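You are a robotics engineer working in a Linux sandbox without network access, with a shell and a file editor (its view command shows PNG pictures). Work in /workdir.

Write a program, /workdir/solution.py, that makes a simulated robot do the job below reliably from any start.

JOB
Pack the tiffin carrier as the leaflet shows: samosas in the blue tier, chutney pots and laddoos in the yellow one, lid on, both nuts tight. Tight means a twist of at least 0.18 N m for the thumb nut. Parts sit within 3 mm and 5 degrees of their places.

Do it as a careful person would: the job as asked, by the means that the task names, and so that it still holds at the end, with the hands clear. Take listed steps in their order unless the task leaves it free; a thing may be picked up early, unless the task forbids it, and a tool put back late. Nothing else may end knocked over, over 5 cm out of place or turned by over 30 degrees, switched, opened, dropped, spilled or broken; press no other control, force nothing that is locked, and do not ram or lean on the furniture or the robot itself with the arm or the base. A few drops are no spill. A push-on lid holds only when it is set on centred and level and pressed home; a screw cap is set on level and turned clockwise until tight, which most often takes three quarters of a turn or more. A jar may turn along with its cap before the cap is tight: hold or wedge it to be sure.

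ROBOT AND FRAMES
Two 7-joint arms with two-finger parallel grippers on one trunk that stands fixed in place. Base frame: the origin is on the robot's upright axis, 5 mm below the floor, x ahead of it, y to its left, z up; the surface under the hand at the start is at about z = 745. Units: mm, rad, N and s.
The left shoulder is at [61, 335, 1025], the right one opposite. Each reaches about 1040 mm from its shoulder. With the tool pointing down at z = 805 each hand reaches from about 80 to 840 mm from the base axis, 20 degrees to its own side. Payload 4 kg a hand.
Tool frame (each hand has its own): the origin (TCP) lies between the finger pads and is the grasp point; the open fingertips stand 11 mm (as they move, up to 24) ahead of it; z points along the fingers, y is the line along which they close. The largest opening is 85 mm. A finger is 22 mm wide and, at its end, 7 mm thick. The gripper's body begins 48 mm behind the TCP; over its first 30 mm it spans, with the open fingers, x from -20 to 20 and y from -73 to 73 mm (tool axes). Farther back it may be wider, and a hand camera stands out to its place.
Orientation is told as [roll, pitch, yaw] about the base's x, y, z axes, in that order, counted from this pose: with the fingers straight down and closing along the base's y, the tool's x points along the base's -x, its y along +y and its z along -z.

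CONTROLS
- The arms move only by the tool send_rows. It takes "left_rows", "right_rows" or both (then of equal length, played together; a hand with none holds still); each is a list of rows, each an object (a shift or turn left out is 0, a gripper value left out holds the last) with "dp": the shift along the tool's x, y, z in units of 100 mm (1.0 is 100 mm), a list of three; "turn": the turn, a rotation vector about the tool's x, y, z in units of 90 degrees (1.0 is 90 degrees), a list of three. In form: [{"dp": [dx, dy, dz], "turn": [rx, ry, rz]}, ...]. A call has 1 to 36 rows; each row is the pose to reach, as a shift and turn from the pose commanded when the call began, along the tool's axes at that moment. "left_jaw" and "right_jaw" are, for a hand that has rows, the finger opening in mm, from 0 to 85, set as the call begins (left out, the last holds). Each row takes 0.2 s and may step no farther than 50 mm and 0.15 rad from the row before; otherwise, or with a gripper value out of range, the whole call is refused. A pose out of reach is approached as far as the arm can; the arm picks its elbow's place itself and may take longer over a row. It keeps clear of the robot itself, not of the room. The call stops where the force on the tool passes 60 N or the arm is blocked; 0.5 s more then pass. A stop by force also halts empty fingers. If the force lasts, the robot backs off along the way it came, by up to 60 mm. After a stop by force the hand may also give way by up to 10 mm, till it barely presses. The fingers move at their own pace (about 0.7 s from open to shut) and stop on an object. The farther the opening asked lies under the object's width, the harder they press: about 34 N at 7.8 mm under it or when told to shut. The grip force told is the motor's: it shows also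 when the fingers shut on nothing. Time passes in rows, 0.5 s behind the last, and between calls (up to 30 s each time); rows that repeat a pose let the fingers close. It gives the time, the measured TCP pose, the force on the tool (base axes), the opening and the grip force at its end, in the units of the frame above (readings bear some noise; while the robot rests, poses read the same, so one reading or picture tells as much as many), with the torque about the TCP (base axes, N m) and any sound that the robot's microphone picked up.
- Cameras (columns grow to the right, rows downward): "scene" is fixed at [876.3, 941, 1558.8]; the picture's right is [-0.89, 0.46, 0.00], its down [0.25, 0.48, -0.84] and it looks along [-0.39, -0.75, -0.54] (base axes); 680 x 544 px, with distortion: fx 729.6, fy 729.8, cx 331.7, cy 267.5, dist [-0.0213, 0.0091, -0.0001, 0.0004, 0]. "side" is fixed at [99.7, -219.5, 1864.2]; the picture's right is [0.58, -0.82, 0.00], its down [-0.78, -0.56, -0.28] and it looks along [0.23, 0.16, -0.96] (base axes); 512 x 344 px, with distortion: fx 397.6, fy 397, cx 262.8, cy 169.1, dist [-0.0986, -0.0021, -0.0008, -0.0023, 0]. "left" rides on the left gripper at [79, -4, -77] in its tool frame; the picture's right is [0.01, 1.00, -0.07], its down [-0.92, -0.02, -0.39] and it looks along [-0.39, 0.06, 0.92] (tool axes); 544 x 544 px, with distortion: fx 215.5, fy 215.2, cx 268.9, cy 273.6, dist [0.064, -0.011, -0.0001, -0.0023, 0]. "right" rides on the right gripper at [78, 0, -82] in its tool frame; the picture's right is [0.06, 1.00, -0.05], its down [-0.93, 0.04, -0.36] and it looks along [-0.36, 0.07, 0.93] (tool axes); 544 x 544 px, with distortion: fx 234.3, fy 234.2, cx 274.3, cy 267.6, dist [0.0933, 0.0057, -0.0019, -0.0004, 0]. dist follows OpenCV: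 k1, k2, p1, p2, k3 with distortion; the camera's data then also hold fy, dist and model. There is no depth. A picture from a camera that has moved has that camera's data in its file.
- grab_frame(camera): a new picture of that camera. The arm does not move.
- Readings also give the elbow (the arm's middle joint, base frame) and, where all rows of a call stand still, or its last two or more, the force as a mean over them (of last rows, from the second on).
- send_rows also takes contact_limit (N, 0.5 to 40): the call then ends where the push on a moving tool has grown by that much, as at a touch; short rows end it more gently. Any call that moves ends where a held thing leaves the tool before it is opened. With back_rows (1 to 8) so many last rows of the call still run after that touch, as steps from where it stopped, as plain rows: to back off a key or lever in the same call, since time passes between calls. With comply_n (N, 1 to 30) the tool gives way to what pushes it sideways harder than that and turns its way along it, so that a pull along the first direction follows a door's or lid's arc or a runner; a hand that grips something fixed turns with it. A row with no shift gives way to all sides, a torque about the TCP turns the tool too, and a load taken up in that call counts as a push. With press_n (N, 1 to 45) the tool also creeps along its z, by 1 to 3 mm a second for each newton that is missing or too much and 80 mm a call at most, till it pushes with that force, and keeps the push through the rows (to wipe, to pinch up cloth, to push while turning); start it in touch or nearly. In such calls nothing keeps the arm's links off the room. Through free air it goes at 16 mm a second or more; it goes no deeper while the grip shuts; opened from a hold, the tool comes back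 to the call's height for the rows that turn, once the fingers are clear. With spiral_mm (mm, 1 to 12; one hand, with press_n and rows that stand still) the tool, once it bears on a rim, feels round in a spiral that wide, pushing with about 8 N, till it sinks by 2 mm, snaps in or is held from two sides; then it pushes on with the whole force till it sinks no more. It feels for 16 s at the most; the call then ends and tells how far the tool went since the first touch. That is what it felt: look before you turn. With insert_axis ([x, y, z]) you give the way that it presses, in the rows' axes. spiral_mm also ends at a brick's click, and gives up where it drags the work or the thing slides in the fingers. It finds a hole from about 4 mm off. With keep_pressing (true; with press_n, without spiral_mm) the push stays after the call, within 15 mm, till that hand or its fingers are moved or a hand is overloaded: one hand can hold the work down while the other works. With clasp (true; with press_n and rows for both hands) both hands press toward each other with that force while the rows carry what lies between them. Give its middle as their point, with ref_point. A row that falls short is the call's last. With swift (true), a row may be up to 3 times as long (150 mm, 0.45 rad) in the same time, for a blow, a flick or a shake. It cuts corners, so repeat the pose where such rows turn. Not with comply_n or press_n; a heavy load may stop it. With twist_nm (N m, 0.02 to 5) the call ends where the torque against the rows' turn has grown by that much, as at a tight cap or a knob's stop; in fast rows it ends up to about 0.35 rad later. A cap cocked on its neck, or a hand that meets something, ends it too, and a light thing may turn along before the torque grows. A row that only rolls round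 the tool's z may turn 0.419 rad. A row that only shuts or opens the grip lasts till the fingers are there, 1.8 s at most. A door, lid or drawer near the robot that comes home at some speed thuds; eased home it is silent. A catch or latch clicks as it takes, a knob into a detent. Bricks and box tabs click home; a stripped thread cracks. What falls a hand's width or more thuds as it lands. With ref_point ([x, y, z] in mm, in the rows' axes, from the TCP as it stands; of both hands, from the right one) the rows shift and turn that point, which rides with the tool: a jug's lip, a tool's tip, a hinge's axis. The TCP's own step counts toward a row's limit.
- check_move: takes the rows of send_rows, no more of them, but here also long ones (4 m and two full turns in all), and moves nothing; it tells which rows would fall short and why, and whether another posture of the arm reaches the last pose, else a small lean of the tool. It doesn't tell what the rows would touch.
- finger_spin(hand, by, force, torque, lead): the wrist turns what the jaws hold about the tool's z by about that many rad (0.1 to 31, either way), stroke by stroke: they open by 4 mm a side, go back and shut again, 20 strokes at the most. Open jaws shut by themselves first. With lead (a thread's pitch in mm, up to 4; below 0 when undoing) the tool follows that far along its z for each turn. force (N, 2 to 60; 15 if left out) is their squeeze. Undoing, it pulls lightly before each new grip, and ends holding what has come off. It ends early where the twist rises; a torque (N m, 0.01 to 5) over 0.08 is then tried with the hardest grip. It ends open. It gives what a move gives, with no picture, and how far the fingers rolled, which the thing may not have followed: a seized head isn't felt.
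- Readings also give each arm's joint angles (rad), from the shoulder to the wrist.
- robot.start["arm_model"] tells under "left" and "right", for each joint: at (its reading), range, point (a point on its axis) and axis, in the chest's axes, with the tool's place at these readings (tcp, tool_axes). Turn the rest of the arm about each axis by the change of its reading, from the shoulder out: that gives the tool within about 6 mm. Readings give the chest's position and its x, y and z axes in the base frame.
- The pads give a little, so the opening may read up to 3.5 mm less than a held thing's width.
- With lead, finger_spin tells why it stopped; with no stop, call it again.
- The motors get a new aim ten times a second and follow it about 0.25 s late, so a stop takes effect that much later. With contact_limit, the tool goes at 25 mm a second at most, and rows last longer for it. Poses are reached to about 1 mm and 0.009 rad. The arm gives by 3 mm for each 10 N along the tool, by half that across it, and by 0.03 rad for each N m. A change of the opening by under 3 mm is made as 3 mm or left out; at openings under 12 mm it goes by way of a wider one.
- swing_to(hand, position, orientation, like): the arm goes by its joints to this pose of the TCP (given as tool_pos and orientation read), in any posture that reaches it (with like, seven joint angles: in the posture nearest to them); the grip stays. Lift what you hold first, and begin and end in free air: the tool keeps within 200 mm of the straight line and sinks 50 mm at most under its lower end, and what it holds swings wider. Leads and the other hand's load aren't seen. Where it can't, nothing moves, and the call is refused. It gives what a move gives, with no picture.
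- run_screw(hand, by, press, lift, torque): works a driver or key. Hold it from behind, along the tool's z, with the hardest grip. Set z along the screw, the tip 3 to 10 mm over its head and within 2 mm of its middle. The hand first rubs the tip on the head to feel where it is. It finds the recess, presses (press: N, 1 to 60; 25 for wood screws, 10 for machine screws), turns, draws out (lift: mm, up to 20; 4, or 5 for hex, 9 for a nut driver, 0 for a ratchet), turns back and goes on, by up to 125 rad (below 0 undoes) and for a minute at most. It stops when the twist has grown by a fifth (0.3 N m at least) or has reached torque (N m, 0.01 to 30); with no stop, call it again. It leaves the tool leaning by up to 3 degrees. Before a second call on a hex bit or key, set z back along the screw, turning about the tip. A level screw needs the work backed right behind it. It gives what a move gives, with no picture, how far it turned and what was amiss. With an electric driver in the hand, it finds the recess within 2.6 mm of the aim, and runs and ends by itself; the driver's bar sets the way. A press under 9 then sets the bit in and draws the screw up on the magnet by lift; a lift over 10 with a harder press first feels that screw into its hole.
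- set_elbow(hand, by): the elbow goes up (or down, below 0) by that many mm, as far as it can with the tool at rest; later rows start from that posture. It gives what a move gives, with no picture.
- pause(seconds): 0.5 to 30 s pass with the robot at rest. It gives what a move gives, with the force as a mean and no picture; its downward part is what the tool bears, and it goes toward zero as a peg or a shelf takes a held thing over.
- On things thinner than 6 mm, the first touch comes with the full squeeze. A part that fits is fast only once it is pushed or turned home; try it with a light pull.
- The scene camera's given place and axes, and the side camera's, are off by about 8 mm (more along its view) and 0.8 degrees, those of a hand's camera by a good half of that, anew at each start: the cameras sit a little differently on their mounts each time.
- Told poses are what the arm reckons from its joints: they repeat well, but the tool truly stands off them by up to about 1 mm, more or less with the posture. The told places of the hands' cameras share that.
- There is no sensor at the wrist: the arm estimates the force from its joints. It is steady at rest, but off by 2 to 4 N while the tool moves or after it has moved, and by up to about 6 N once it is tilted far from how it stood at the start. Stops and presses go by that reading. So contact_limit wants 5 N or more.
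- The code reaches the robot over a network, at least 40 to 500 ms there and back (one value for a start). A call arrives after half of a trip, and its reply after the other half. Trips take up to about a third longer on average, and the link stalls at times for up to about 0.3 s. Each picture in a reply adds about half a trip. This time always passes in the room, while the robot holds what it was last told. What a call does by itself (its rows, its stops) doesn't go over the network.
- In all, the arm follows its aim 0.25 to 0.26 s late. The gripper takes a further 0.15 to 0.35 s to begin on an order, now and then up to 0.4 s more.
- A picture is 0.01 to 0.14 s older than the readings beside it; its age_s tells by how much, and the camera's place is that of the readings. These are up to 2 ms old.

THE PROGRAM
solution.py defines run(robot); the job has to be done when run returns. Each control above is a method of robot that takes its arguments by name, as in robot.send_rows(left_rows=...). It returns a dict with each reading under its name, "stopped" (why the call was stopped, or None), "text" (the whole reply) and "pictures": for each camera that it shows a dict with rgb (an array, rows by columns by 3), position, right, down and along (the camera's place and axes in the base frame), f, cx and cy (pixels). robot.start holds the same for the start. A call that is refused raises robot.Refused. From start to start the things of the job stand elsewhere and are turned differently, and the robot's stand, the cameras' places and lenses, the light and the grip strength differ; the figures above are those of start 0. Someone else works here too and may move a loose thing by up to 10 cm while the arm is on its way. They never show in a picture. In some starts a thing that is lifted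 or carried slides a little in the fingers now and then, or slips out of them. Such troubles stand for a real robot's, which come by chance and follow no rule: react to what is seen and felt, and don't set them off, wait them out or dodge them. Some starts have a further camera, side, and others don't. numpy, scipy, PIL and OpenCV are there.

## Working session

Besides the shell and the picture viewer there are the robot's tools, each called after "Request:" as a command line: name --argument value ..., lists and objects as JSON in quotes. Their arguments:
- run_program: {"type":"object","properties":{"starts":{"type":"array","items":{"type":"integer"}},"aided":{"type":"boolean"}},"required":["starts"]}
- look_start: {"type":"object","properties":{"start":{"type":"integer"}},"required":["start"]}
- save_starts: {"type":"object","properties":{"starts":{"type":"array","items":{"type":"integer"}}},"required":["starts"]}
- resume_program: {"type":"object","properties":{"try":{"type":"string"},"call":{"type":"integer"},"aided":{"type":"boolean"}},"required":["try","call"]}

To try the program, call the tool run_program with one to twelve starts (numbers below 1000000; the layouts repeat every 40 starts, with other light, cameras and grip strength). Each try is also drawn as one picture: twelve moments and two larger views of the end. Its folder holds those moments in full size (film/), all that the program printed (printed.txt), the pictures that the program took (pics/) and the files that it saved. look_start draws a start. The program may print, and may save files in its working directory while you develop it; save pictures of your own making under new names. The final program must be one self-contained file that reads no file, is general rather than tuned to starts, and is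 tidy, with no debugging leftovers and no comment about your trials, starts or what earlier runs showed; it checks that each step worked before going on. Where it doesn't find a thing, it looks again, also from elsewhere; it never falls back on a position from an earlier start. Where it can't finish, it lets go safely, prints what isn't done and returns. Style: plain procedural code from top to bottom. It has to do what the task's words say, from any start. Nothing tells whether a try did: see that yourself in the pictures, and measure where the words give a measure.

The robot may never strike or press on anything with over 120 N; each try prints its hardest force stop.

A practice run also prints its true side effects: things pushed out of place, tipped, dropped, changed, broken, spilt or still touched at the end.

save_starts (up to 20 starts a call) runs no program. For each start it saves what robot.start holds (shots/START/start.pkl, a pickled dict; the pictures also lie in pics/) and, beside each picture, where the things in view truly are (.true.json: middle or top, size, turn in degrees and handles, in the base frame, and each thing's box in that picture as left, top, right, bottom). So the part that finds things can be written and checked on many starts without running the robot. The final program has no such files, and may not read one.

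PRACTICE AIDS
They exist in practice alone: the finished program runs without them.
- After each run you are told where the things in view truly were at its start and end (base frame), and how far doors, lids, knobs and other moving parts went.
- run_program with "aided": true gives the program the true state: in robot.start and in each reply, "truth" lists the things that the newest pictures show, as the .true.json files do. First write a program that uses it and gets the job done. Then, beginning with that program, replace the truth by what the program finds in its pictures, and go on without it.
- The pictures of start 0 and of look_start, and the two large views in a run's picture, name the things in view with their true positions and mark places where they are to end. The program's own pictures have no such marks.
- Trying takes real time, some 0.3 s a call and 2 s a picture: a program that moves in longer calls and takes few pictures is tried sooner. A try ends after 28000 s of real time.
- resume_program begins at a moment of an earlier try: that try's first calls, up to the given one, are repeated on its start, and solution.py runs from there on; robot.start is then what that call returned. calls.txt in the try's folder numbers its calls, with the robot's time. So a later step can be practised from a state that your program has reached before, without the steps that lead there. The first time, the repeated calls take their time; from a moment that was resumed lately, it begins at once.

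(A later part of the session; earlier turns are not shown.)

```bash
# ---------------------------------------------------------------- looking

def picture(hand):
    data = state.robot.grab_frame(camera=hand)["pictures"][hand]
    return make_picture(hand, data, measured(hand), opening(hand))


def view_place(target, R, ahead, aside):
    """The TCP's place at cruise height from which the camera sees the target at these slopes off the tool's axis."""
    ray = R @ [-ahead, aside, 1]
    offset = R @ CAMERA_MOUNT
    return target - offset + ray * (cruise_height() + offset[2] - target[2]) / ray[2]


def pictures_of(hand, target, slopes, R=None):
    """Pictures of a point from above, one for each pair of slopes, from as near as the arm gets."""
    R = state.aim[hand][1] if R is None else R
    pics = []
    for ahead, aside in slopes:
        p = view_place(target, R, ahead, aside)
        outward = (p - HAND_LENGTH * R[:, 2] - SHOULDER[hand]) * [1, 1, 0]
        p += outward * (np.clip(norm(outward), 220, 675) / norm(outward) - 1)
        amount = winding(hand, p, R, winding(hand, target, R))
        if travel(hand, p, spin(SIDE[hand] * (np.clip(amount, 0.2, 5.65) - amount)) @ R):
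            pics.append(picture(hand))
    return pics


def survey(hand, shift=(0, 0, 0)):
    """Pictures of one hand's half of the work from high above."""
    pics = []
    for x, y in ((480, 320), (650, 300), (600, 80), (470, 40)):
        p = np.array([x, y * SIDE[hand], 1070.0]) + shift
        if travel(hand, p, wound(hand, p, 0.3), jaw=50):
            pics.append(picture(hand))
    return pics


def calibration_views(hand, target):
    """Pictures with the wrist turned and leaning in many ways, which tell how the camera sits on the hand."""
    pics = []
    outward = bearing(target - SHOULDER[hand])
    for amount, way, lean in ((0.8, 1.9, 0.5), (1.6, 0, 0), (2.8, -1.9, 0.5), (4.0, 1.9, 0.45), (5.0, 0, 0)):
        R = rotation(lean * heading(outward + SIDE[hand] * way + np.pi / 2)) @ wound(hand, target, amount)
        if travel(hand, view_place(target, R, 0.1, 0) - 25 * R[:, 2], R):
            pics.append(picture(hand))
    return pics


def first_look():
    """Calibrates the hand cameras on the coloured things, then finds all things and the board's height."""
    pics = []
    for hand in HANDS:
        overview = survey(hand)
        for pic in overview:
            detect(TIERS, [pic])
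            detect(("pot", "samosa"), [pic])
        depth = np.mean([t.p[0] for t in state.things] or [WORK_MIDDLE[0]])
        target = np.array([np.clip(depth + 30, 440, 560), 100 * SIDE[hand] - 40, state.board])
        pics += overview + calibration_views(hand, target)
    if state.things:
        fit(state.things, pics, (14, 10, 7, 4, 3, 2), calibrate=True)
        state.board = np.median([t.p[2] for t in state.things])
    state.things = []
    detect_all(pics)
    if state.things:
        fit(state.things, pics, (3, 2, 1.5, 1.5), calibrate=True)
        state.board = np.median([t.p[2] for t in state.things])
    state.footings = [t.p[:2] for t in state.things if abs(t.p[2] - state.board) < 3 and tilt(t) < 0.05]


def detect_all(pics, height=0.0):
    for kinds in (TIERS, ("lid",), ("frame",), SMALL):
        detect(kinds, pics, height)


def search(kind):
    """Looks over the whole work for missing things, from other places each time."""
    pics = []
    for shift in ((0, 0, 0), (-70, 40, -60), (10, -50, 0)):
        if missing(kind):
            for hand in HANDS:
                pics += survey(hand, shift)
            if state.stack:
                locate_carrier(pics)
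            for thing in [t for t in state.things if not t.packed and agreement(t, nearest_pictures(t, pics), 2) < 0.5]:
                forget(thing)
            for height in (0, 25, 50, 75, 95):
                detect_all(pics, height)
    return not missing(kind)


def forget(thing):
    state.things = [t for t in state.things if t is not thing]


def locate_carrier(pics):
    """Finds the carrier by its topmost part, and takes along all that is packed. Tells whether it was seen."""
    top = state.stack[-1]
    p, R = top.p, top.R
    if not locate(top, pics):
        return False
    turn = spin(wrap(bearing(top.R[:, 0]) - bearing(R[:, 0]), np.pi))
    top.R = turn @ R
    for thing in state.things:
        if thing.packed and thing is not top:
            thing.p, thing.R = top.p + turn @ (thing.p - p), turn @ thing.R
    frame = state.stack[0]
    if top is not frame:
        frame.p, frame.R = at(top, -SEAT[top.kind] * UP), top.R
        fit_rods(frame, pics, 0.5)
    return True


def check_neighbours(thing, pics):
    """Finds anew the things round this one that are no longer where they were."""
    for other in state.things:
        if other is thing or (other.packed and other is not state.stack[-1]) or apart(other.p, thing.p) > 230:
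            continue
        clear = [pic for pic in pics if in_view(pic, at(other, SHAPES[other.kind].parts[0][0])).mean() > 0.7]
        if clear and agreement(other, clear, 2.5) < 0.45:
            locate_carrier(pics) if other.packed else locate(other, pics)
EOF
cat > src/e_plan.py <<'EOF'


# ---------------------------------------------------------------- choosing grips and places

# For each kind: its width in the grip, the play added to take it, the play added to let it go,
# and by how much the jaws are asked to close beyond its width.
GRIP = {"samosa": (44.9, 13, 5, 3.0), "laddoo": (35.8, 14, 5, 2.7), "pot": (41.6, 13, 5, 3.3), "nut": (25.6, 13, 10, 5),
        "cross": (25.5, 10, 9, 99), "wall": (3.8, 16, 12, 99), "lid": (12.8, 22, 14, 99), "frame": (5.8, 26, 18, 99)}


def grips(thing):
    """The ways to take a thing: the tool's pose, the jaw's openings and how much each way is disliked."""
    kind, axes = thing.kind, thing.R
    pitches = [(0, a, 0) for a in (0, -0.2, 0.2, -0.4, 0.4)]
    if kind in TIERS:
        diagonals = np.radians([135, 45] if kind == "blue" else [135])
        holds = [("cross", (0, 0, TIER_FLOOR), a, -2.4, pitches[:1], 0) for a in diagonals]
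        holds += [("wall", 73.5 * heading(a) + 31 * UP, a, 9, pitches, 60) for a in np.radians([50, 90, 130, -50, -90, -130])]
    elif kind == "lid":
        holds = [(kind, (0, 0, 32.3), 0, 12, [(a, b, 0) for a in (0, -0.15, 0.15, -0.3, 0.3) for _, b, _ in pitches], 0)]
    elif kind == "frame":
        holds = [(kind, (side * ROD_SPAN, 0, 68), 0, 17, pitches, 0) for side in (-1, 1)]
    elif kind == "samosa":
        holds = [(kind, 5.6 * heading(a) + 10.4 * UP, a, 3.9, pitches, 0) for a in np.radians([0, 120, 240])]
    else:
        height, depth = {"pot": (28, 10), "laddoo": (13.6, 5), "nut": (7, 3.8)}[kind]
        lean = lean_of(thing.R[:, 2])
        axes = rotation(lean)
        ways = [bearing(lean)] if norm(lean) > 0.1 else np.arange(12) * np.pi / 12
        if norm(lean) > 0.1:
            pitches = [(0, side * norm(lean) + a, 0) for side in (-1, 1) for a in np.linspace(-0.9, 0.9, 13)]
        if norm(lean) > 0.7:
            height, depth = SHAPES[kind].height / 2, 5
        holds = [(kind, height * UP, a, depth, pitches, 0) for a in ways]
    options = []
    for name, point, closing, depth, leans, dislike in holds:
        width, to_take, to_release, beyond = GRIP[name]
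        width *= 1 if name == "cross" else state.scale
        for flip in (-1, 1):
            for lean in leans:
                R = axes @ tool_axes(closing + flip * np.pi / 2, lean)
                slant = norm(lean_of(-R[:, 2]))
                if slant < 1.0:
                    p = at(thing, point) + R[:, 2] * (depth - (kind == "nut") * 8 * slant - fingertip(width))
                    options.append(SimpleNamespace(p=p, R=R, width=width, take=width + to_take, hold=width - beyond,
                                                   release=width + to_release, cost=dislike + 60 * slant))
    return options


def clearance(p, R, jaw, points):
    """How near the gripper and its camera, coming along the tool's axis, get to any of these points."""
    x, y, z = ((points - p) @ R).T
    y, tip, half = np.abs(y), fingertip(jaw), jaw / 2
    pieces = [(-11, 11, half, half + 7, tip), (-11, 11, half, half + 10, tip - 19), (-14, 14, half, half + 16, tip - 32),
              (-20, 20, half, half + 32, tip - 42), (-20, 20, 0, 74, -48), (-46, 46, 0, 50, -76), (20, 108, 0, 30, -62)]
    gaps = [np.max([x0 - x, x - x1, y0 - y, y - y1, z - end], 0) for x0, x1, y0, y1, end in pieces]
    return np.min(gaps, initial=50)


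def height_of_hand(p, R, jaw):
    """The height of the lowest corner of the fingers, or of the gripper and its camera less a margin."""
    corners = [box((-11, 11), (-jaw / 2 - 7, jaw / 2 + 7), (fingertip(jaw),)), box((-60, 120), (-45, 45), (-55,))]
    return (p + np.vstack(corners) @ R.T)[:, 2].min()


def obstacles(thing, centre):
    """Points on the other things round a place."""
    near = [t for t in state.things if t is not thing and apart(t.p, centre) < 240]
    return np.vstack([np.zeros((0, 3))] + [at(t, SHAPES[t.kind].surface) for t in near])


def crowding(p, R, jaw, points, floor):
    """A cost for a tight spot, and for the camera's standing towards the leaflet; infinite where the hand touches."""
    gap = clearance(p, R, jaw, points)
    if gap < 0.5 or height_of_hand(p, R, jaw) < floor + 0.5:
        return np.inf
    rear = max(q[0] - 0.55 * (q[2] - state.board) for q in (p + R @ [108, 0, -62], p - 150 * R[:, 2] + [50, 0, 0]))
    return 200 / gap * (gap < 20) + 2 * max(0, rear - state.back)


def make_place(anchor, local, yaw=None, closing=None):
    """A place for a thing, in an anchor's axes: its turn there, or for round things the way the jaws should close."""
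    return SimpleNamespace(anchor=anchor, local=np.array(local, float), yaw=yaw, closing=closing)


def spot_on_board(p, yaw=None):
    return make_place(make_thing("board", (p[0], p[1], state.board), np.eye(3)), (0, 0, 0), yaw)


def turns_into(thing, grip, place):
    """The rotations that take a gripped thing into a place."""
    lean = lean_of(thing.R[:, 2])
    upright = rotation(-lean * min(1, 1.25 / (norm(lean) + 1e-9)))
    base = bearing(place.anchor.R[:, 0])
    if place.yaw is not None:
        angles = base + place.yaw - bearing(upright @ thing.R[:, 0]) + np.arange(0, 6.2, SHAPES[thing.kind].period)
    elif place.closing is not None:
        angles = base + place.closing - bearing(upright @ grip.R[:, 1]) + np.array([0, np.pi])
    else:
        angles = np.arange(8) * np.pi / 4
    return [spin(a) @ upright for a in angles]


def lowest(thing):
    shape = SHAPES[thing.kind]
    return min(thing.p[2], at(thing, np.vstack([shape.parts[0][0], shape.surface]))[:, 2].min())


def within_reach(hand, p, R):
    return reachable(hand, p, R) and reachable(hand, np.r_[(p - 50 * R[:, 2])[:2], cruise_height()], R)


def plan(thing, places):
    """The best hand, grip and turn for taking a thing to one of these places, or None."""
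    points, floor = obstacles(thing, thing.p), lowest(thing)
    picks = []
    for grip in grips(thing):
        hands = [hand for hand in HANDS if within_reach(hand, grip.p, grip.R)]
        cost = grip.cost + crowding(grip.p, grip.R, grip.take, points, floor) if hands else np.inf
        picks += [(cost + apart(grip.p, SHOULDER[hand]) / 40 + 6 * (hand in state.resting)
                   + state.random.uniform(0, 1 + 25 * state.setbacks), hand, grip) for hand in hands]
    surroundings = [obstacles(thing, at(place.anchor, place.local)) for place in places]
    best = SimpleNamespace(cost=np.inf)
    for pick_cost, hand, grip in sorted(picks, key=lambda pick: pick[0]):
        if pick_cost >= best.cost - 2:
            break
        for number, (place, points) in enumerate(zip(places, surroundings)):
            packing = place.anchor.kind != "board"
            for turn in turns_into(thing, grip, place):
                R = turn @ grip.R
                p = at(place.anchor, place.local + SHAPES[thing.kind].waist * UP) + turn @ (grip.p - middle(thing))
                if (packing and thing.kind in SMALL and R[2, 2] > -0.999) or not within_reach(hand, p, R):
                    continue
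                if packing:
                    fits = clearance(p + 8 * UP, R, grip.release, points) > 0
                    cost = 4 * (R[:, 0] @ (p - place.anchor.p) > 10) if fits else np.inf
                else:
                    cost = number + crowding(p, R, grip.take, points, state.board - 1)
                cost += pick_cost + 0.5 * abs(winding(hand, p, R) - winding(hand, grip.p, grip.R))
                if cost < best.cost:
                    best = SimpleNamespace(cost=cost, hand=hand, grip=grip, place=place, R=R)
    return best if best.cost < np.inf else None


def board_grid(margin):
    """Points that lie this far inside the area spanned by the things that stood level on the board."""
    hull = cv2.convexHull(np.array(state.footings, np.float32))
    x, y, width, depth = cv2.boundingRect(hull)
    return np.array([(a, b, state.board) for a in range(x, x + width, 8) for b in range(y, y + depth, 8)
                     if cv2.pointPolygonTest(hull, (float(a), float(b)), True) > margin]).reshape(-1, 3)


def distance_to(thing, points):
    """How far points are from a thing's footprint, ears included."""
    distance = apart(points, thing.p) - state.scale * (28 if thing.kind == "samosa" else SHAPES[thing.kind].radius)
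    if thing.kind in LARGE:
        for side in (-1, 1):
            distance = np.minimum(distance, apart(points, at(thing, (side * ROD_SPAN, 0, 0))) - 12)
    return distance


def stretch(points):
    """The distance from the farther shoulder."""
    return np.maximum(*(apart(points, SHOULDER[hand]) for hand in HANDS))


def free_spots(thing, reserved=()):
    """The best free spots on the board to set a thing down, where both hands reach it if that can be."""
    grid = board_grid(14)
    radius = state.scale * (98 if thing.kind in LARGE else 28)
    others = [t for t in state.things if t is not thing] + list(reserved)
    room = np.min([distance_to(t, grid) - 12 * (t.kind == "frame") for t in others], 0) - radius
    cost = -np.minimum(room, 30) + 0.5 * np.maximum(stretch(grid) - 660, 0) + apart(grid, thing.p) / 50
    spots = []
    for i in np.argsort(cost):
        if room[i] > 3 and len(spots) < 8 and all(apart(grid[i], p) > 35 for p in spots):
            spots.append(grid[i])
    return [spot_on_board(p) for p in spots]
EOF
cat > src/f_job.py <<'EOF'


# ---------------------------------------------------------------- taking and setting down

TWO_VIEWS = ((0.1, -0.28), (0.1, 0.28))


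def holds(hand, grip):
    return squeeze(hand) > 1.0 and max(1.5, grip.width - 6) < opening(hand) < grip.width + 6


def pick_up(thing, way):
    """Looks at a thing once more and takes it. Tells whether it is in the hand."""
    hand, grip = way.hand, way.grip
    local_p, local_R = (grip.p - middle(thing)) @ thing.R, thing.R.T @ grip.R
    sides = sorted((-0.42, 0.42), key=lambda s: abs(apart(view_place(thing.p, grip.R, 0.05, s), SHOULDER[hand]) - 450))
    slopes = [(0.1, 0.6 * s) for s in sides] if thing.kind in LARGE else [(0.05, sides[0])]
    pics = pictures_of(hand, middle(thing), slopes, grip.R)
    above = grip.p - grip.R[:, 2] * (75 if thing.kind == "frame" else 55)
    if not travel(hand, above, grip.R, grip.take):
        return False
    pics.append(picture(hand))
    if not locate(thing, pics) or agreement(thing, pics[-1:], 2) < 0.4:
        if not locate(thing, pics[-1:]) and not locate(thing, look_round(hand, thing.p)):
            forget(thing)
        return False
    check_neighbours(thing, pics)
    p, R = middle(thing) + thing.R @ local_p, thing.R @ local_R
    if norm(p - grip.p) > 6 or norm(rotation_vector(R @ grip.R.T)) > 0.09 or clearance(p, R, grip.take, obstacles(thing, p)) < -1:
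        return False
    move(hand, p - 32 * R[:, 2], R)
    if move(hand, p, step=3.5, contact_limit=6):
        blocked = norm(measured(hand)[0] - p) > 4
        move_by(hand, -R[:, 2] * (40 if blocked else 1.5))
        if blocked:
            return False
    set_jaw(hand, grip.hold)
    for extra in (0.7, 1.4, 2.1):
        if squeeze(hand) > 2.6:
            break
        set_jaw(hand, grip.release)
        set_jaw(hand, grip.hold - extra)
    if holds(hand, grip):
        p1, R1 = measured(hand)
        offset = (p - p1) @ R1 * [0 if grip.name == "cross" else 1, 0, 1]
        state.held, state.in_hand = thing, ((thing.p - p) @ R + offset, R.T @ thing.R)
        move_by(hand, 30 * UP, step=8)
        return still_held(hand, grip)
    set_jaw(hand, grip.take)
    move_by(hand, -R[:, 2] * 40)
    return False


def look_round(hand, p):
    """Wide pictures of the surroundings of a place."""
    pics = []
    for amount in (1.5, 3.0, 4.5):
        outward = (p - SHOULDER[hand]) * [1, 1, 0]
        q = SHOULDER[hand] + outward * np.clip(norm(outward), 260, 620) / norm(outward)
        q[2] = cruise_height() + 50
        if travel(hand, q, wound(hand, q, amount)):
            pics.append(picture(hand))
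    return pics


def still_held(hand, grip):
    """Updates the held thing's pose from the tool's. If it has slipped out, expects it on the board below."""
    thing = state.held
    p, R = measured(hand)
    thing.p, thing.R = p + R @ state.in_hand[0], R @ state.in_hand[1]
    if holds(hand, grip):
        return True
    state.held = None
    move(hand, np.r_[p[:2], max(p[2], cruise_height())], jaw=grip.take)
    thing.p[2] = state.board
    if not locate(thing, look_round(hand, thing.p)):
        forget(thing)
    return False


def fit_in_hand(hand, pics):
    """Measures how the held thing sits in the fingers; the last picture is from the present pose."""
    thing = state.held
    views = [SimpleNamespace(**{**vars(pics[-1]), "image": pic.image}) for pic in pics]
    steady = make_thing(thing.kind, thing.p, thing.R)
    large = thing.kind in LARGE
    fit([steady], views, (2.5, 1.5, 1, 1), shift=(1, 1, 0.4), tipping=0.02 if large else 1e-4, turning=0.02)
    steady.score = agreement(steady, views, 0.6)
    slid = make_thing(thing.kind, thing.p, thing.R)
    fit([slid], views, (10, 7, 4, 2.5, 1.5, 1), shift=(5, 5, 4), tipping=1e-4 if thing.kind == "laddoo" else 0.15, turning=0.1)
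    slid.score = agreement(slid, views, 0.6)
    best = slid if slid.score > steady.score + 0.1 else steady
    p, R = measured(hand)
    thing.p, thing.R, thing.score = best.p, best.R, best.score
    state.in_hand = (thing.p - p) @ R, R.T @ thing.R


def tool_at_place(way):
    """The tool's pose that has the held thing in its place."""
    offset, axes = state.in_hand
    place, R = way.place, way.R
    lean = lean_of(R @ axes[:, 2])
    if norm(lean) < 0.4:
        R = rotation(-lean) @ R
    if place.yaw is not None:
        R = spin(wrap(bearing(place.anchor.R[:, 0]) + place.yaw - bearing(R @ axes[:, 0]), SHAPES[state.held.kind].period)) @ R
    placed = make_thing(state.held.kind, at(place.anchor, place.local), R @ axes)
    return placed.p - R @ offset + (placed.p[2] - lowest(placed)) * UP, R


def let_go(hand, grip):
    thing = state.held
    p, R = measured(hand)
    thing.p, thing.R = p + R @ state.in_hand[0], R @ state.in_hand[1]
    state.held = None
    set_jaw(hand, grip.release)
    move_by(hand, -R[:, 2] * 24, step=8)


def set_down(way):
    """Sets the held thing on the board. Tells whether it was held until then."""
    hand, thing = way.hand, state.held
    p, R = tool_at_place(way)
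    for _ in range(2):
        if travel(hand, p + 45 * UP, R) or not holds(hand, way.grip):
            break
    if not still_held(hand, way.grip):
        return False
    fit_in_hand(hand, [picture(hand)])
    p, R = tool_at_place(way)
    if not move(hand, p + 4 * UP, R, step=5, contact_limit=7):
        move(hand, p, step=1, contact_limit=5)
    let_go(hand, way.grip)
    return locate(thing, pictures_of(hand, middle(thing), TWO_VIEWS))


def height_above(hand, p):
    return measured(hand)[0][2] - p[2]


def feel_in(way, p, R, entry):
    """Lowers a part over the rods, or a pot into its ring, trying round about where it rests on top.

    entry is how far above its place it would come to rest then. Tells whether it went in.
    """
    hand = way.hand
    lever = ROD_SPAN if state.held.kind in LARGE else 0.0
    for attempt in range(14):
        offset = 0.8 * np.sqrt(attempt) * heading(2.4 * attempt)
        twist = 0.006 * (0, 0, 1, -1)[attempt % 4] * (attempt > 5)
        settle(hand, p + offset + (entry + 4) * UP, spin(twist) @ R, lever)
        move_by(hand, -(height_above(hand, p) - entry + 5) * UP, step=1, contact_limit=5)
        if not holds(hand, way.grip):
            return False
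        if height_above(hand, p) < entry - 3.2:
            if entry > 12:
                move_by(hand, -(height_above(hand, p) - 4) * UP, step=3, contact_limit=9)
            move_by(hand, -(height_above(hand, p) + 1.5) * UP, step=1, contact_limit=6)
            if height_above(hand, p) < 2.5:
                return True
        move_by(hand, (entry + 5 - height_above(hand, p)) * UP, step=6)
    return False


def put_into_carrier(way):
    """Brings the held thing to its place in the carrier. Tells whether it was let go there."""
    hand, thing = way.hand, state.held
    top = state.stack[-1]
    large = thing.kind in LARGE
    pics = pictures_of(hand, middle(top), [(-0.2, 0)] if large else TWO_VIEWS, way.R)
    if not still_held(hand, way.grip) or not pics:
        return False
    fit_in_hand(hand, pics)
    blank_out(pics[-1], at(thing, np.vstack([SHAPES[thing.kind].parts[0][0], SHAPES[thing.kind].surface]) * [1.03, 1.03, 1]))
    for pic in pics:
        pic.free = pics[-1].free
    if not (agreement(top, pics, 2, details=False) > 0.4 if large else locate_carrier(pics)):
        state.carrier_lost = True
        return False
    entry = state.scale * {"samosa": 13, "laddoo": 13, "pot": 8.9, "nut": 8.7}.get(
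        thing.kind, ROD_TOP - SEAT.get(thing.kind, 0) - EAR_UNDERSIDE.get(thing.kind, 0))
    p, R = tool_at_place(way)
    there = travel(hand, p + (entry + 12) * UP, R)
    if not still_held(hand, way.grip) or not there:
        return False
    if thing.kind in ("samosa", "laddoo"):
        over_dividers = at(top, DIVIDER_TOP * UP)[2] + 1.2 - height_of_hand(p, R, opening(hand))
        p = p + max(over_dividers, 0.5) * UP
        settle(hand, p + 10 * UP, R, 20)
        move_by(hand, -height_above(hand, p) * UP, step=1.5, contact_limit=5)
    elif not feel_in(way, p, R, entry):
        still_held(hand, way.grip)
        return False
    let_go(hand, way.grip)
    return True


def shift_aside(thing, places):
    """Moves a thing to one of these places on the board. Tells whether it is there."""
    way = plan(thing, places)
    return way is not None and pick_up(thing, way) and set_down(way)


# ---------------------------------------------------------------- the steps of the job

def places_for(kind):
    """Where the leaflet shows such things."""
    if kind in LARGE:
        return [make_place(the("frame"), SEAT[kind] * UP, yaw=0.0)]
    if kind == "nut":
        return [make_place(the("frame"), (side * ROD_SPAN, 0, SEAT["nut"] + 4.5)) for side in (-1, 1)]
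    angles = np.radians({"samosa": (45, 135, 225, 315), "pot": (45, 225), "laddoo": (135, 315)}[kind])
    points = [QUARTER_RADIUS[kind] * heading(a) + TIER_FLOOR * UP for a in angles]
    if kind == "samosa":
        return [make_place(the("blue"), p, yaw=a) for p, a in zip(points, angles)]
    return [make_place(the("yellow"), p, closing=a + np.pi / 2) for p, a in zip(points, angles)]


def sits_in(thing, place):
    """Whether a thing is in its place, within the job's limits less a margin for measuring."""
    error = thing.p - at(place.anchor, place.local)
    turn = 0 if place.yaw is None else wrap(bearing(thing.R[:, 0]) - bearing(place.anchor.R[:, 0]) - place.yaw,
                                            SHAPES[thing.kind].period)
    share = min(0.7 + 0.1 * state.setbacks, 1.0)
    height = 6 if thing.kind == "nut" else 3.5
    return norm(error[:2]) < 3 * share and abs(error[2]) < height and max(abs(turn), 0.7 * tilt(thing)) < np.radians(5) * share


def look_at_carrier(hand, R=None):
    """Takes close pictures of the carrier and finds it in them; searches if it is gone. Gives the pictures."""
    for attempt in range(3):
        before = state.stack[-1].p
        pics = pictures_of(hand, middle(state.stack[-1]), TWO_VIEWS, R)
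        if locate_carrier(pics):
            if apart(before, state.stack[-1].p) < 15:
                state.carrier_lost = False
                return pics
        elif not locate_carrier(look_round(hand, before)):
            locate_carrier(survey("left") + survey("right"))
    return []


def inspect(hand, kind):
    """Looks into the carrier and notes which things of a kind sit in their places."""
    near = [t for t in state.things if t.kind == kind and apart(t.p, the("frame").p) < 100]
    if kind in LARGE:
        for part in near:
            pics = pictures_of(hand, middle(part), TWO_VIEWS)
            frame = make_thing("frame", the("frame").p, the("frame").R)
            if locate(part, pics):
                frame.p[:2], frame.R = part.p[:2], spin(bearing(part.R[:, 0]))
                if apart(frame.p, the("frame").p) < 8 and sits_in(part, make_place(frame, SEAT[kind] * UP, 0.0)):
                    part.packed, part.R = True, frame.R
                    state.stack.append(part)
                    locate_carrier(pics)
        return
    pics = look_at_carrier(hand)
    for thing in near:
        if kind in ("samosa", "laddoo") and not thing.packed:
            thing.p[2] = at(state.stack[-1], TIER_FLOOR * UP)[2]
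        was_packed, thing.packed = thing.packed, False
        if locate(thing, pics):
            thing.packed = any(sits_in(thing, place) for place in places_for(kind))
        else:
            thing.packed = was_packed


def pack(kind):
    """Puts all things of a kind into their places. Tells whether they are there."""
    state.setbacks = 0
    for _ in range(3 * COUNT[kind] + 12):
        if state.carrier_lost:
            look_at_carrier(min(HANDS, key=lambda h: apart(SHOULDER[h], the("frame").p)))
        packed = [t for t in state.things if t.kind == kind and t.packed]
        loose = [t for t in state.things if t.kind == kind and not t.packed]
        if len(packed) == COUNT[kind]:
            return True
        if not loose:
            if not search(kind) and missing(kind) + len(packed) == COUNT[kind]:
                return False
            continue
        places = [place for place in places_for(kind) if all(apart(t.p, at(place.anchor, place.local)) > 15 for t in packed)]
        loose.sort(key=lambda t: apart(t.p, the("frame").p))
        thing = loose[state.setbacks // 3 % len(loose)]
        way = plan(thing, places) if tilt(thing) < 0.08 else None
        if way is None:
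            done = shift_aside(thing, free_spots(thing))
        else:
            done = carry_in(thing, way)
        state.setbacks = 0 if done else state.setbacks + 1
    return False


def carry_in(thing, way):
    """Takes a thing, puts it into the carrier and checks it there. If it won't go in, sets it down again."""
    if thing.kind in LARGE and not look_at_carrier(way.hand, way.R):
        return False
    origin = thing.p.copy()
    if not pick_up(thing, way):
        return False
    if put_into_carrier(way):
        inspect(way.hand, thing.kind)
    elif state.held is not None:
        way.place, way.R = make_place(make_thing("board", origin, np.eye(3)), (0, 0, 0)), way.grip.R
        set_down(way)
    return thing.packed


def handy(frame, limit):
    """Whether both hands reach all over the frame, and each has a rod on its own side."""
    rods = sorted(at(frame, [(-ROD_SPAN, 0, 0), (ROD_SPAN, 0, 0)]), key=lambda p: -p[1])
    return (stretch(frame.p) < limit and abs(frame.R[0, 0]) < 0.6
            and all(apart(rod, SHOULDER[hand]) < limit + 25 for rod, hand in zip(rods, HANDS)))


def in_the_way(frame):
    """The things that a frame in this pose, with the tiers on it, would touch or nearly touch."""
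    edge = at(frame, np.vstack([lathe([(TIER_RADIUS, 0), (45, 0), (15, 0)], sides=24), box((-97, 97), (-9, 9), (0,))]))
    return [t for t in state.things if t.kind != "frame" and apart(t.p, frame.p) < 230 and distance_to(t, edge).min() < 10]


def set_up_frame():
    """Makes sure that the frame stands where both hands can work on it; moves it no more than it must."""
    state.setbacks = 0
    for _ in range(12):
        if missing("frame") and not search("frame"):
            return False
        frame = the("frame")
        if handy(frame, 655):
            frame.packed = True
            state.stack = [frame]
            return True
        yaw = bearing(frame.R[:, 0])
        least = np.clip(wrap(yaw - np.pi / 2, np.pi), -0.5, 0.5)
        options = [make_thing("frame", p, spin(np.pi / 2 + a)) for p in board_grid(20) for a in (least, -0.5, 0, 0.5)]
        options = [(goal, in_the_way(goal)) for goal in options if handy(goal, 642)]
        if not options:
            return False
        goal, blockers = min(options, key=lambda o: apart(o[0].p, frame.p) + 30 * abs(wrap(bearing(o[0].R[:, 0]) - yaw, np.pi))
                             + sum(500 if t.kind in LARGE else 70 for t in o[1]))
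        if blockers:
            thing = blockers[state.setbacks % len(blockers)]
            done = shift_aside(thing, free_spots(thing, [goal]))
        else:
            done = shift_aside(frame, [spot_on_board(goal.p, bearing(goal.R[:, 0]))])
        state.setbacks = 0 if done else state.setbacks + 1
    return False


def run(robot):
    state.__dict__.clear()
    state.__dict__.update(robot=robot, reading=robot.start, resting=set(), white={}, scale=1.02, board=750.0,
                          correction={hand: np.zeros((4, 3)) for hand in HANDS}, things=[], stack=[], held=None,
                          setbacks=0, carrier_lost=False, random=np.random.default_rng(0))
    state.aim = {hand: measured(hand) for hand in HANDS}
    first_look()
    state.back = max(t.p[0] for t in state.things) + 45
    if set_up_frame():
        for kind in ("blue", "samosa", "yellow", "pot", "laddoo", "lid", "nut"):
            if not pack(kind):
                print("not done", kind)
                break
    for hand in HANDS:
        park(hand)
EOF
python3 - <<'EOF'
from ed import *
sub('c_vision','def agreement(thing, pics, slack=0.7):','def agreement(thing, pics, slack=0.7, details=True):')
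sub('c_vision','[:len(SHAPES[thing.kind].parts)].mean()','[:len(SHAPES[thing.kind].parts) if details else 1].mean()')
sub('e_plan','SimpleNamespace(p=p, R=R, width=width,','SimpleNamespace(name=name, p=p, R=R, width=width,')
EOF
cat > src/z_debug.py <<'EOF'


import pickle, time, traceback
_LOG=[]; _PICS=[]; _T={'truth':[]}; _N={}
np.set_printoptions(precision=1,suppress=True,linewidth=200)
_NAMES={'tiffin frame':'frame','blue tier':'blue','yellow tier':'yellow','samosa':'samosa','chutney pot':'pot','laddoo':'laddoo','tiffin lid':'lid','thumb nut':'nut'}
def _log(*a): _LOG.append('%d %.0f p%d %s'%(_N.get('calls',0),state.reading['clock'],len(_PICS),'  '*_N.get('depth',0))+' '.join(str(x) for x in a))
def _err(t):
    H={'frame':105.6,'lid':39}.get(t.kind,SHAPES[t.kind].height); best=None
    for q in _T['truth']:
        if _NAMES.get(q['name'])!=t.kind: continue
        cc=np.array(q['centre'],float); y=np.radians(q['yaw']); c=at(t,[0,0,H/2])
        if t.kind=='samosa': y+=np.pi/2; cc-=5.65*state.scale*heading(y)
        per=SHAPES[t.kind].period
        e=np.r_[c-cc,np.degrees(wrap(bearing(t.R[:,0])-y,per)) if per else 0,q['tilt']]
        if best is None or norm(e[:3])<norm(best[:3]): best=e
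    return '' if best is None else ' E%s'%best
def _d(t):
    if isinstance(t,SimpleNamespace):
        if hasattr(t,'kind'): return '%s%s y%.1f t%.1f s%.2f%s'%(t.kind,t.p,np.degrees(bearing(t.R[:,0])),np.degrees(tilt(t)),t.score,'P' if t.packed else '')+_err(t)
        if hasattr(t,'grip'): return 'way(%s c%.0f %s lean%.2f to %s%s)'%(t.hand,t.cost,t.grip.name,norm(lean_of(-t.grip.R[:,2])),t.place.anchor.kind,at(t.place.anchor,t.place.local))
        return ''
    if isinstance(t,list): return '[%d]'%len(t)
    if isinstance(t,np.ndarray): return str(t) if t.ndim==1 else ''
    return str(t)[:70]
def _wrap(name,enter=False,extra=None):
    if name not in globals(): return
    f=globals()[name]
    def g(*a,**k):
        if enter: _log('>'+name,*map(_d,a))
        if name in ('pack','tighten_nuts'):
            pickle.dump({k:v for k,v in vars(state).items() if k!='robot'},open('state_%d.pkl'%_N.get('calls',0),'wb'))
        _N['depth']=_N.get('depth',0)+1
        try: r=f(*a,**k)
        finally: _N['depth']-=1
        key=name+('' if r is None or (len(r) if isinstance(r,list) else r) else '!'); _N[key]=_N.get(key,0)+1
        _log(name,*([] if enter else map(_d,a)),'=',_d(r),extra(*a,**k) if extra else ''); return r
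    globals()[name]=g
for _n in ('pack','pick_up','set_down','put_into_carrier','feel_in','search','tighten','tighten_nuts'): _wrap(_n,True)
for _n in ('locate','plan','forget','unwind','look_round','measure_lie'): _wrap(_n)
_wrap('locate_carrier',extra=lambda p:_d(state.stack[0]))
_wrap('inspect',extra=lambda h,k:' '.join('%s%s'%(min(((t.p-at(q.anchor,q.local))@spin(bearing(q.anchor.R@q.local)) for q in places_for(k)),key=norm),'P' if t.packed else '-') for t in state.things if t.kind==k and apart(t.p,the('frame').p)<100))
_wrap('fit_in_hand',extra=lambda h,p:'%s in%s'%(_d(state.held),state.in_hand[0]))
_wrap('settle',extra=lambda h,p,R,l=0:'e%s %s'%(measured(h)[0]-p,rotation_vector(measured(h)[1]@R.T)*1e3))
_wrap('first_look',extra=lambda:'scale %.3f board %.1f\n'%(state.scale,state.board)+'\n'.join(map(_d,state.things)))
class _Robot:
    def __init__(s,r): s.r=r; s.start=r.start; s.Refused=r.Refused
    def __getattr__(s,n):
        def f(**k):
            r=getattr(s.r,n)(**k); _N['calls']=_N.get('calls',0)+1
            if n=='grab_frame':
                h=k['camera']; _T['truth']=r.get('truth',[]); c={a:b for a,b in r['pictures'][h].items() if a!='rgb'}
                c.update(tool=measured(h),jaw=opening(h),hand=h,truth=_T['truth'],call=_N['calls'],things=pickle.dumps((state.things,state.held,state.stack))); _PICS.append(c)
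            elif n!='check_move':
                h=k.get('hand') or ('left' if 'left_rows' in k else 'right'); o={a:(round(b,1) if isinstance(b,float) and b>1 else b) for a,b in k.items() if not a.endswith('rows')}
                tail=r['text'].split(']]')[-1].strip()
                if tail or r['stopped'] or (o and (len(k.get(h+'_rows',[]))<=4 or list(o)!=[h+'_jaw'])):
                    _log('.',h[0],o,r[h+'_tool_pos'],'F',r[h+'_wrist_force'],'T',r[h+'_torque'][2],'w',r[h+'_grip_width'],r[h+'_finger_force'],(tail or r['stopped'] or '')[:150].replace('\n',' '))
            return r
        return f
_run=run
def run(robot):
    t0=time.process_time()
    try: _run(_Robot(robot))
    except Exception: _LOG.append(traceback.format_exc()); print(traceback.format_exc()[-500:])
    open('log.txt','w').write('\n'.join(_LOG)+'\n')
    pickle.dump((_PICS,{k:v for k,v in vars(state).items() if k!='robot'}),open('dbg.pkl','wb'))
    print('cpu %.0f'%(time.process_time()-t0),{k:v for k,v in _N.items() if '!' in k or k in('settle','search','unwind','set_down','look_round')})
EOF
cat > mk.sh <<'EOF'
#!/bin/sh
cd /workdir
if [ "$1" = final ]; then cat src/[a-y]_*.py > solution.py; else cat src/[a-y]_*.py $1 src/z_debug.py > solution.py; fi
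python3 -m py_compile solution.py
EOF
chmod +x mk.sh; ./mk.sh
cat > sim.py <<'EOF'
from dev import *
import dev
from tr import truth
def setup(s):
    reset(); T=truth(s); fr=[q for q in T if 'frame' in q['name']][0]; state.scale=fr['size'][0]/192.6; state.board=fr['foot_top_z'][0]
    for q in T:
        k=NAMES.get(q['name'])
        if k:
            p=np.array([*q['centre'][:2],q['foot_top_z'][0]]); y=np.radians(q['yaw'])
            if k=='samosa': y+=np.pi/2; p-=5.65*heading(y)
            state.things.append(make_thing(k,p,spin(y)))
    state.__dict__.update(resting={'left'},setbacks=0,random=np.random.default_rng(0),stack=[],carrier_lost=False,back=max(t.p[0] for t in state.things)+45,footings=[t.p[:2] for t in state.things if abs(t.p[2]-state.board)<3])
out=[]
def apply(t,w):
    t.R=w.R@w.grip.R.T@t.R; d=at(w.place.anchor,w.place.local)-t.p; t.p=t.p+d; state.resting={OTHER[w.hand]}
    l=norm(lean_of(-w.grip.R[:,2]))
    out.append('%s%s:%s%.0f%s%s'%('*' if w.place.anchor.kind=='board' else '',t.kind[:3],w.hand[0],w.cost,'/%.1f'%l if l>.01 else '',str(d[:2].astype(int)) if t.kind=='frame' else 'W' if w.grip.name=='wall' else ''))
def sa(t,places):
    w=plan(t,places)
    if w is None: out.append('NOPLAN '+t.kind+str(len(places))); return False
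    apply(t,w); return True
def ci(t,w):
    apply(t,w); t.packed=True
    if t.kind in LARGE: state.stack.append(t)
    return True
dev.shift_aside=sa; dev.carry_in=ci
if __name__=='__main__':
  for s in range(20):
    setup(s); out.clear(); t0=time.time()
    ok=set_up_frame() and all(pack(k) for k in ("blue", "samosa", "yellow", "pot", "laddoo", "lid", "nut"))
    print(s,ok,'%.0fs'%(time.time()-t0),' '.join(out[:20]))
EOF
python3 sim.py
```

```text
0 True 0s blu:r13 sam:r10 sam:r8 sam:r11 sam:r24 yel:r9 pot:l17 pot:l12 lad:l17 lad:l8 lid:l14 nut:l13 nut:r15
1 True 1s *sam:r14 *fra:r16[-65  57] blu:r17 sam:r25 sam:r15 sam:r12 sam:r18 yel:l23 pot:l15 pot:l14 lad:l10 lad:l12 lid:r17 *nut:r67/0.4 nut:r16 *nut:r35/0.2 nut:r17
2 True 1s *fra:r13[-11  14] blu:l20 sam:l14 sam:l15 sam:l14 sam:r17 yel:r14 pot:r27 pot:l16 lad:l15 lad:l10 lid:r15 nut:r36 nut:r14
3 True 1s *fra:r12[-6 18] blu:r13 sam:r22 sam:r17 sam:r15 sam:r9 yel:r8 pot:r14 pot:l16 lad:r20 lad:l17 lid:l14 nut:r46 *nut:l45/0.4 nut:r22
4 True 1s *fra:r12[-53  42] blu:r68W sam:r10 sam:r9 sam:r12 sam:r9 yel:r12 pot:r14 pot:l16 lad:l12 lad:l8 lid:l14 *nut:l44/0.2 nut:l14 nut:r15
5 True 1s *fra:r15[-22  -2] blu:r10 sam:r12 sam:r15 sam:r10 sam:l16 yel:r19 pot:l14 pot:l9 lad:l9 *lad:l19/0.2 lad:l9 lid:l27 nut:r20 nut:r13
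6 True 0s blu:r10 sam:r28 sam:r10 sam:r15 sam:l18 yel:r21 pot:l15 pot:l13 lad:l9 *lad:l31/0.4 lad:l8 lid:l12 nut:l15 nut:l11
7 True 0s blu:r9 sam:r22 sam:r13 sam:r20 sam:r10 yel:r14 pot:r10 pot:l14 lad:l9 lad:l11 lid:l14 nut:l38 *nut:l18/0.2 nut:l7
8 True 0s blu:r13 sam:r10 sam:r8 sam:r13 sam:l31 yel:l13 pot:l9 pot:l11 lad:l16 lad:l8 lid:r28/0.2 nut:r33 nut:r13
9 False 1s blu:r68W sam:r10 sam:r16 sam:r8 *sam:r30/0.4 *sam:r31/0.4 *sam:r31/0.4 *sam:r30/0.4 *sam:r31/0.4 *sam:r30/0.4 *sam:r31/0.4 *sam:r31/0.4 *sam:r30/0.4 *sam:r31/0.4 *sam:r31/0.4 *sam:r31/0.4 *sam:r30/0.4 *sam:r30/0.4 *sam:r31/0.4 *sam:r31/0.4
10 False 1s *sam:r21 *fra:r17[-138   63] blu:r14 sam:l103 sam:r30 sam:r16 *sam:r47/0.2 *sam:r32/0.2 *sam:r33/0.2 *sam:r32/0.2 *sam:r32/0.2 *sam:r32/0.2 *sam:r32/0.2 *sam:r32/0.2 *sam:r32/0.2 *sam:r33/0.2 *sam:r32/0.2 *sam:r32/0.2 *sam:r32/0.2 *sam:r32/0.2
11 True 1s *fra:r12[-59  36] blu:r13 sam:r24 sam:r10 sam:r8 sam:r12 yel:r15 pot:r14 pot:r14 lad:r14 lad:l17 lid:r15 nut:r8 nut:r11
12 True 1s *fra:r12[-23  30] blu:r8 sam:r21 sam:r9 sam:r11 sam:r7 yel:r18 pot:r13 pot:r15 lad:r16 lad:l13 lid:r21 nut:r15 nut:r8
13 True 0s blu:r16 sam:r27 sam:r9 sam:r11 sam:r7 yel:r14 pot:r12 *pot:l17 pot:r23 lad:r14 lad:l13 lid:r15 nut:r14 nut:l15
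14 True 1s *fra:r17[-64 -23] blu:l21 sam:l26 sam:l12 sam:l15 sam:r24 yel:r18 pot:l18 pot:l11 lad:l11 lad:l10 lid:r18 nut:r16 *nut:r32/0.2 nut:r12
15 True 0s blu:l19 sam:l15 sam:l17 sam:r13 sam:l16 yel:r14 pot:r15 pot:r11 lad:r13 lad:l17 lid:r20 nut:r9 nut:r13
16 True 1s *fra:r15[-13  -1] blu:r10 sam:r11 sam:r15 sam:r11 sam:r11 yel:r15 pot:l14 *pot:l18/0.2 pot:l11 lad:l9 lad:l10 lid:l13 nut:l7 nut:r19
17 True 1s *sam:r13 *fra:r16[-134   54] blu:r17 sam:r321 sam:r28 sam:r25 sam:r17 yel:r13 pot:l17 pot:l13 *lad:r38/0.2 lad:r16 lad:l18 lid:l17 nut:r19 *nut:r32/0.2 nut:r17
18 True 2s *lad:r15 *fra:r14[-68  63] blu:r8 sam:r11 sam:r12 sam:r8 sam:r8 yel:l20 pot:l9 pot:l11 lad:l13 lad:l12 lid:r21 nut:r73 nut:r9
19 True 3s *sam:r23 *pot:r13 *fra:r11[-44  37] blu:r9 sam:r29 sam:r30 sam:r10 sam:r17 yel:r13 pot:r12 pot:r16 lad:r16 lad:l18 lid:l16 nut:l46 nut:l12/workdir/src/a_head.py:58: RuntimeWarning: invalid value encountered in divide
  return across / norm(across) * np.arctan2(norm(across), axis[2])
```

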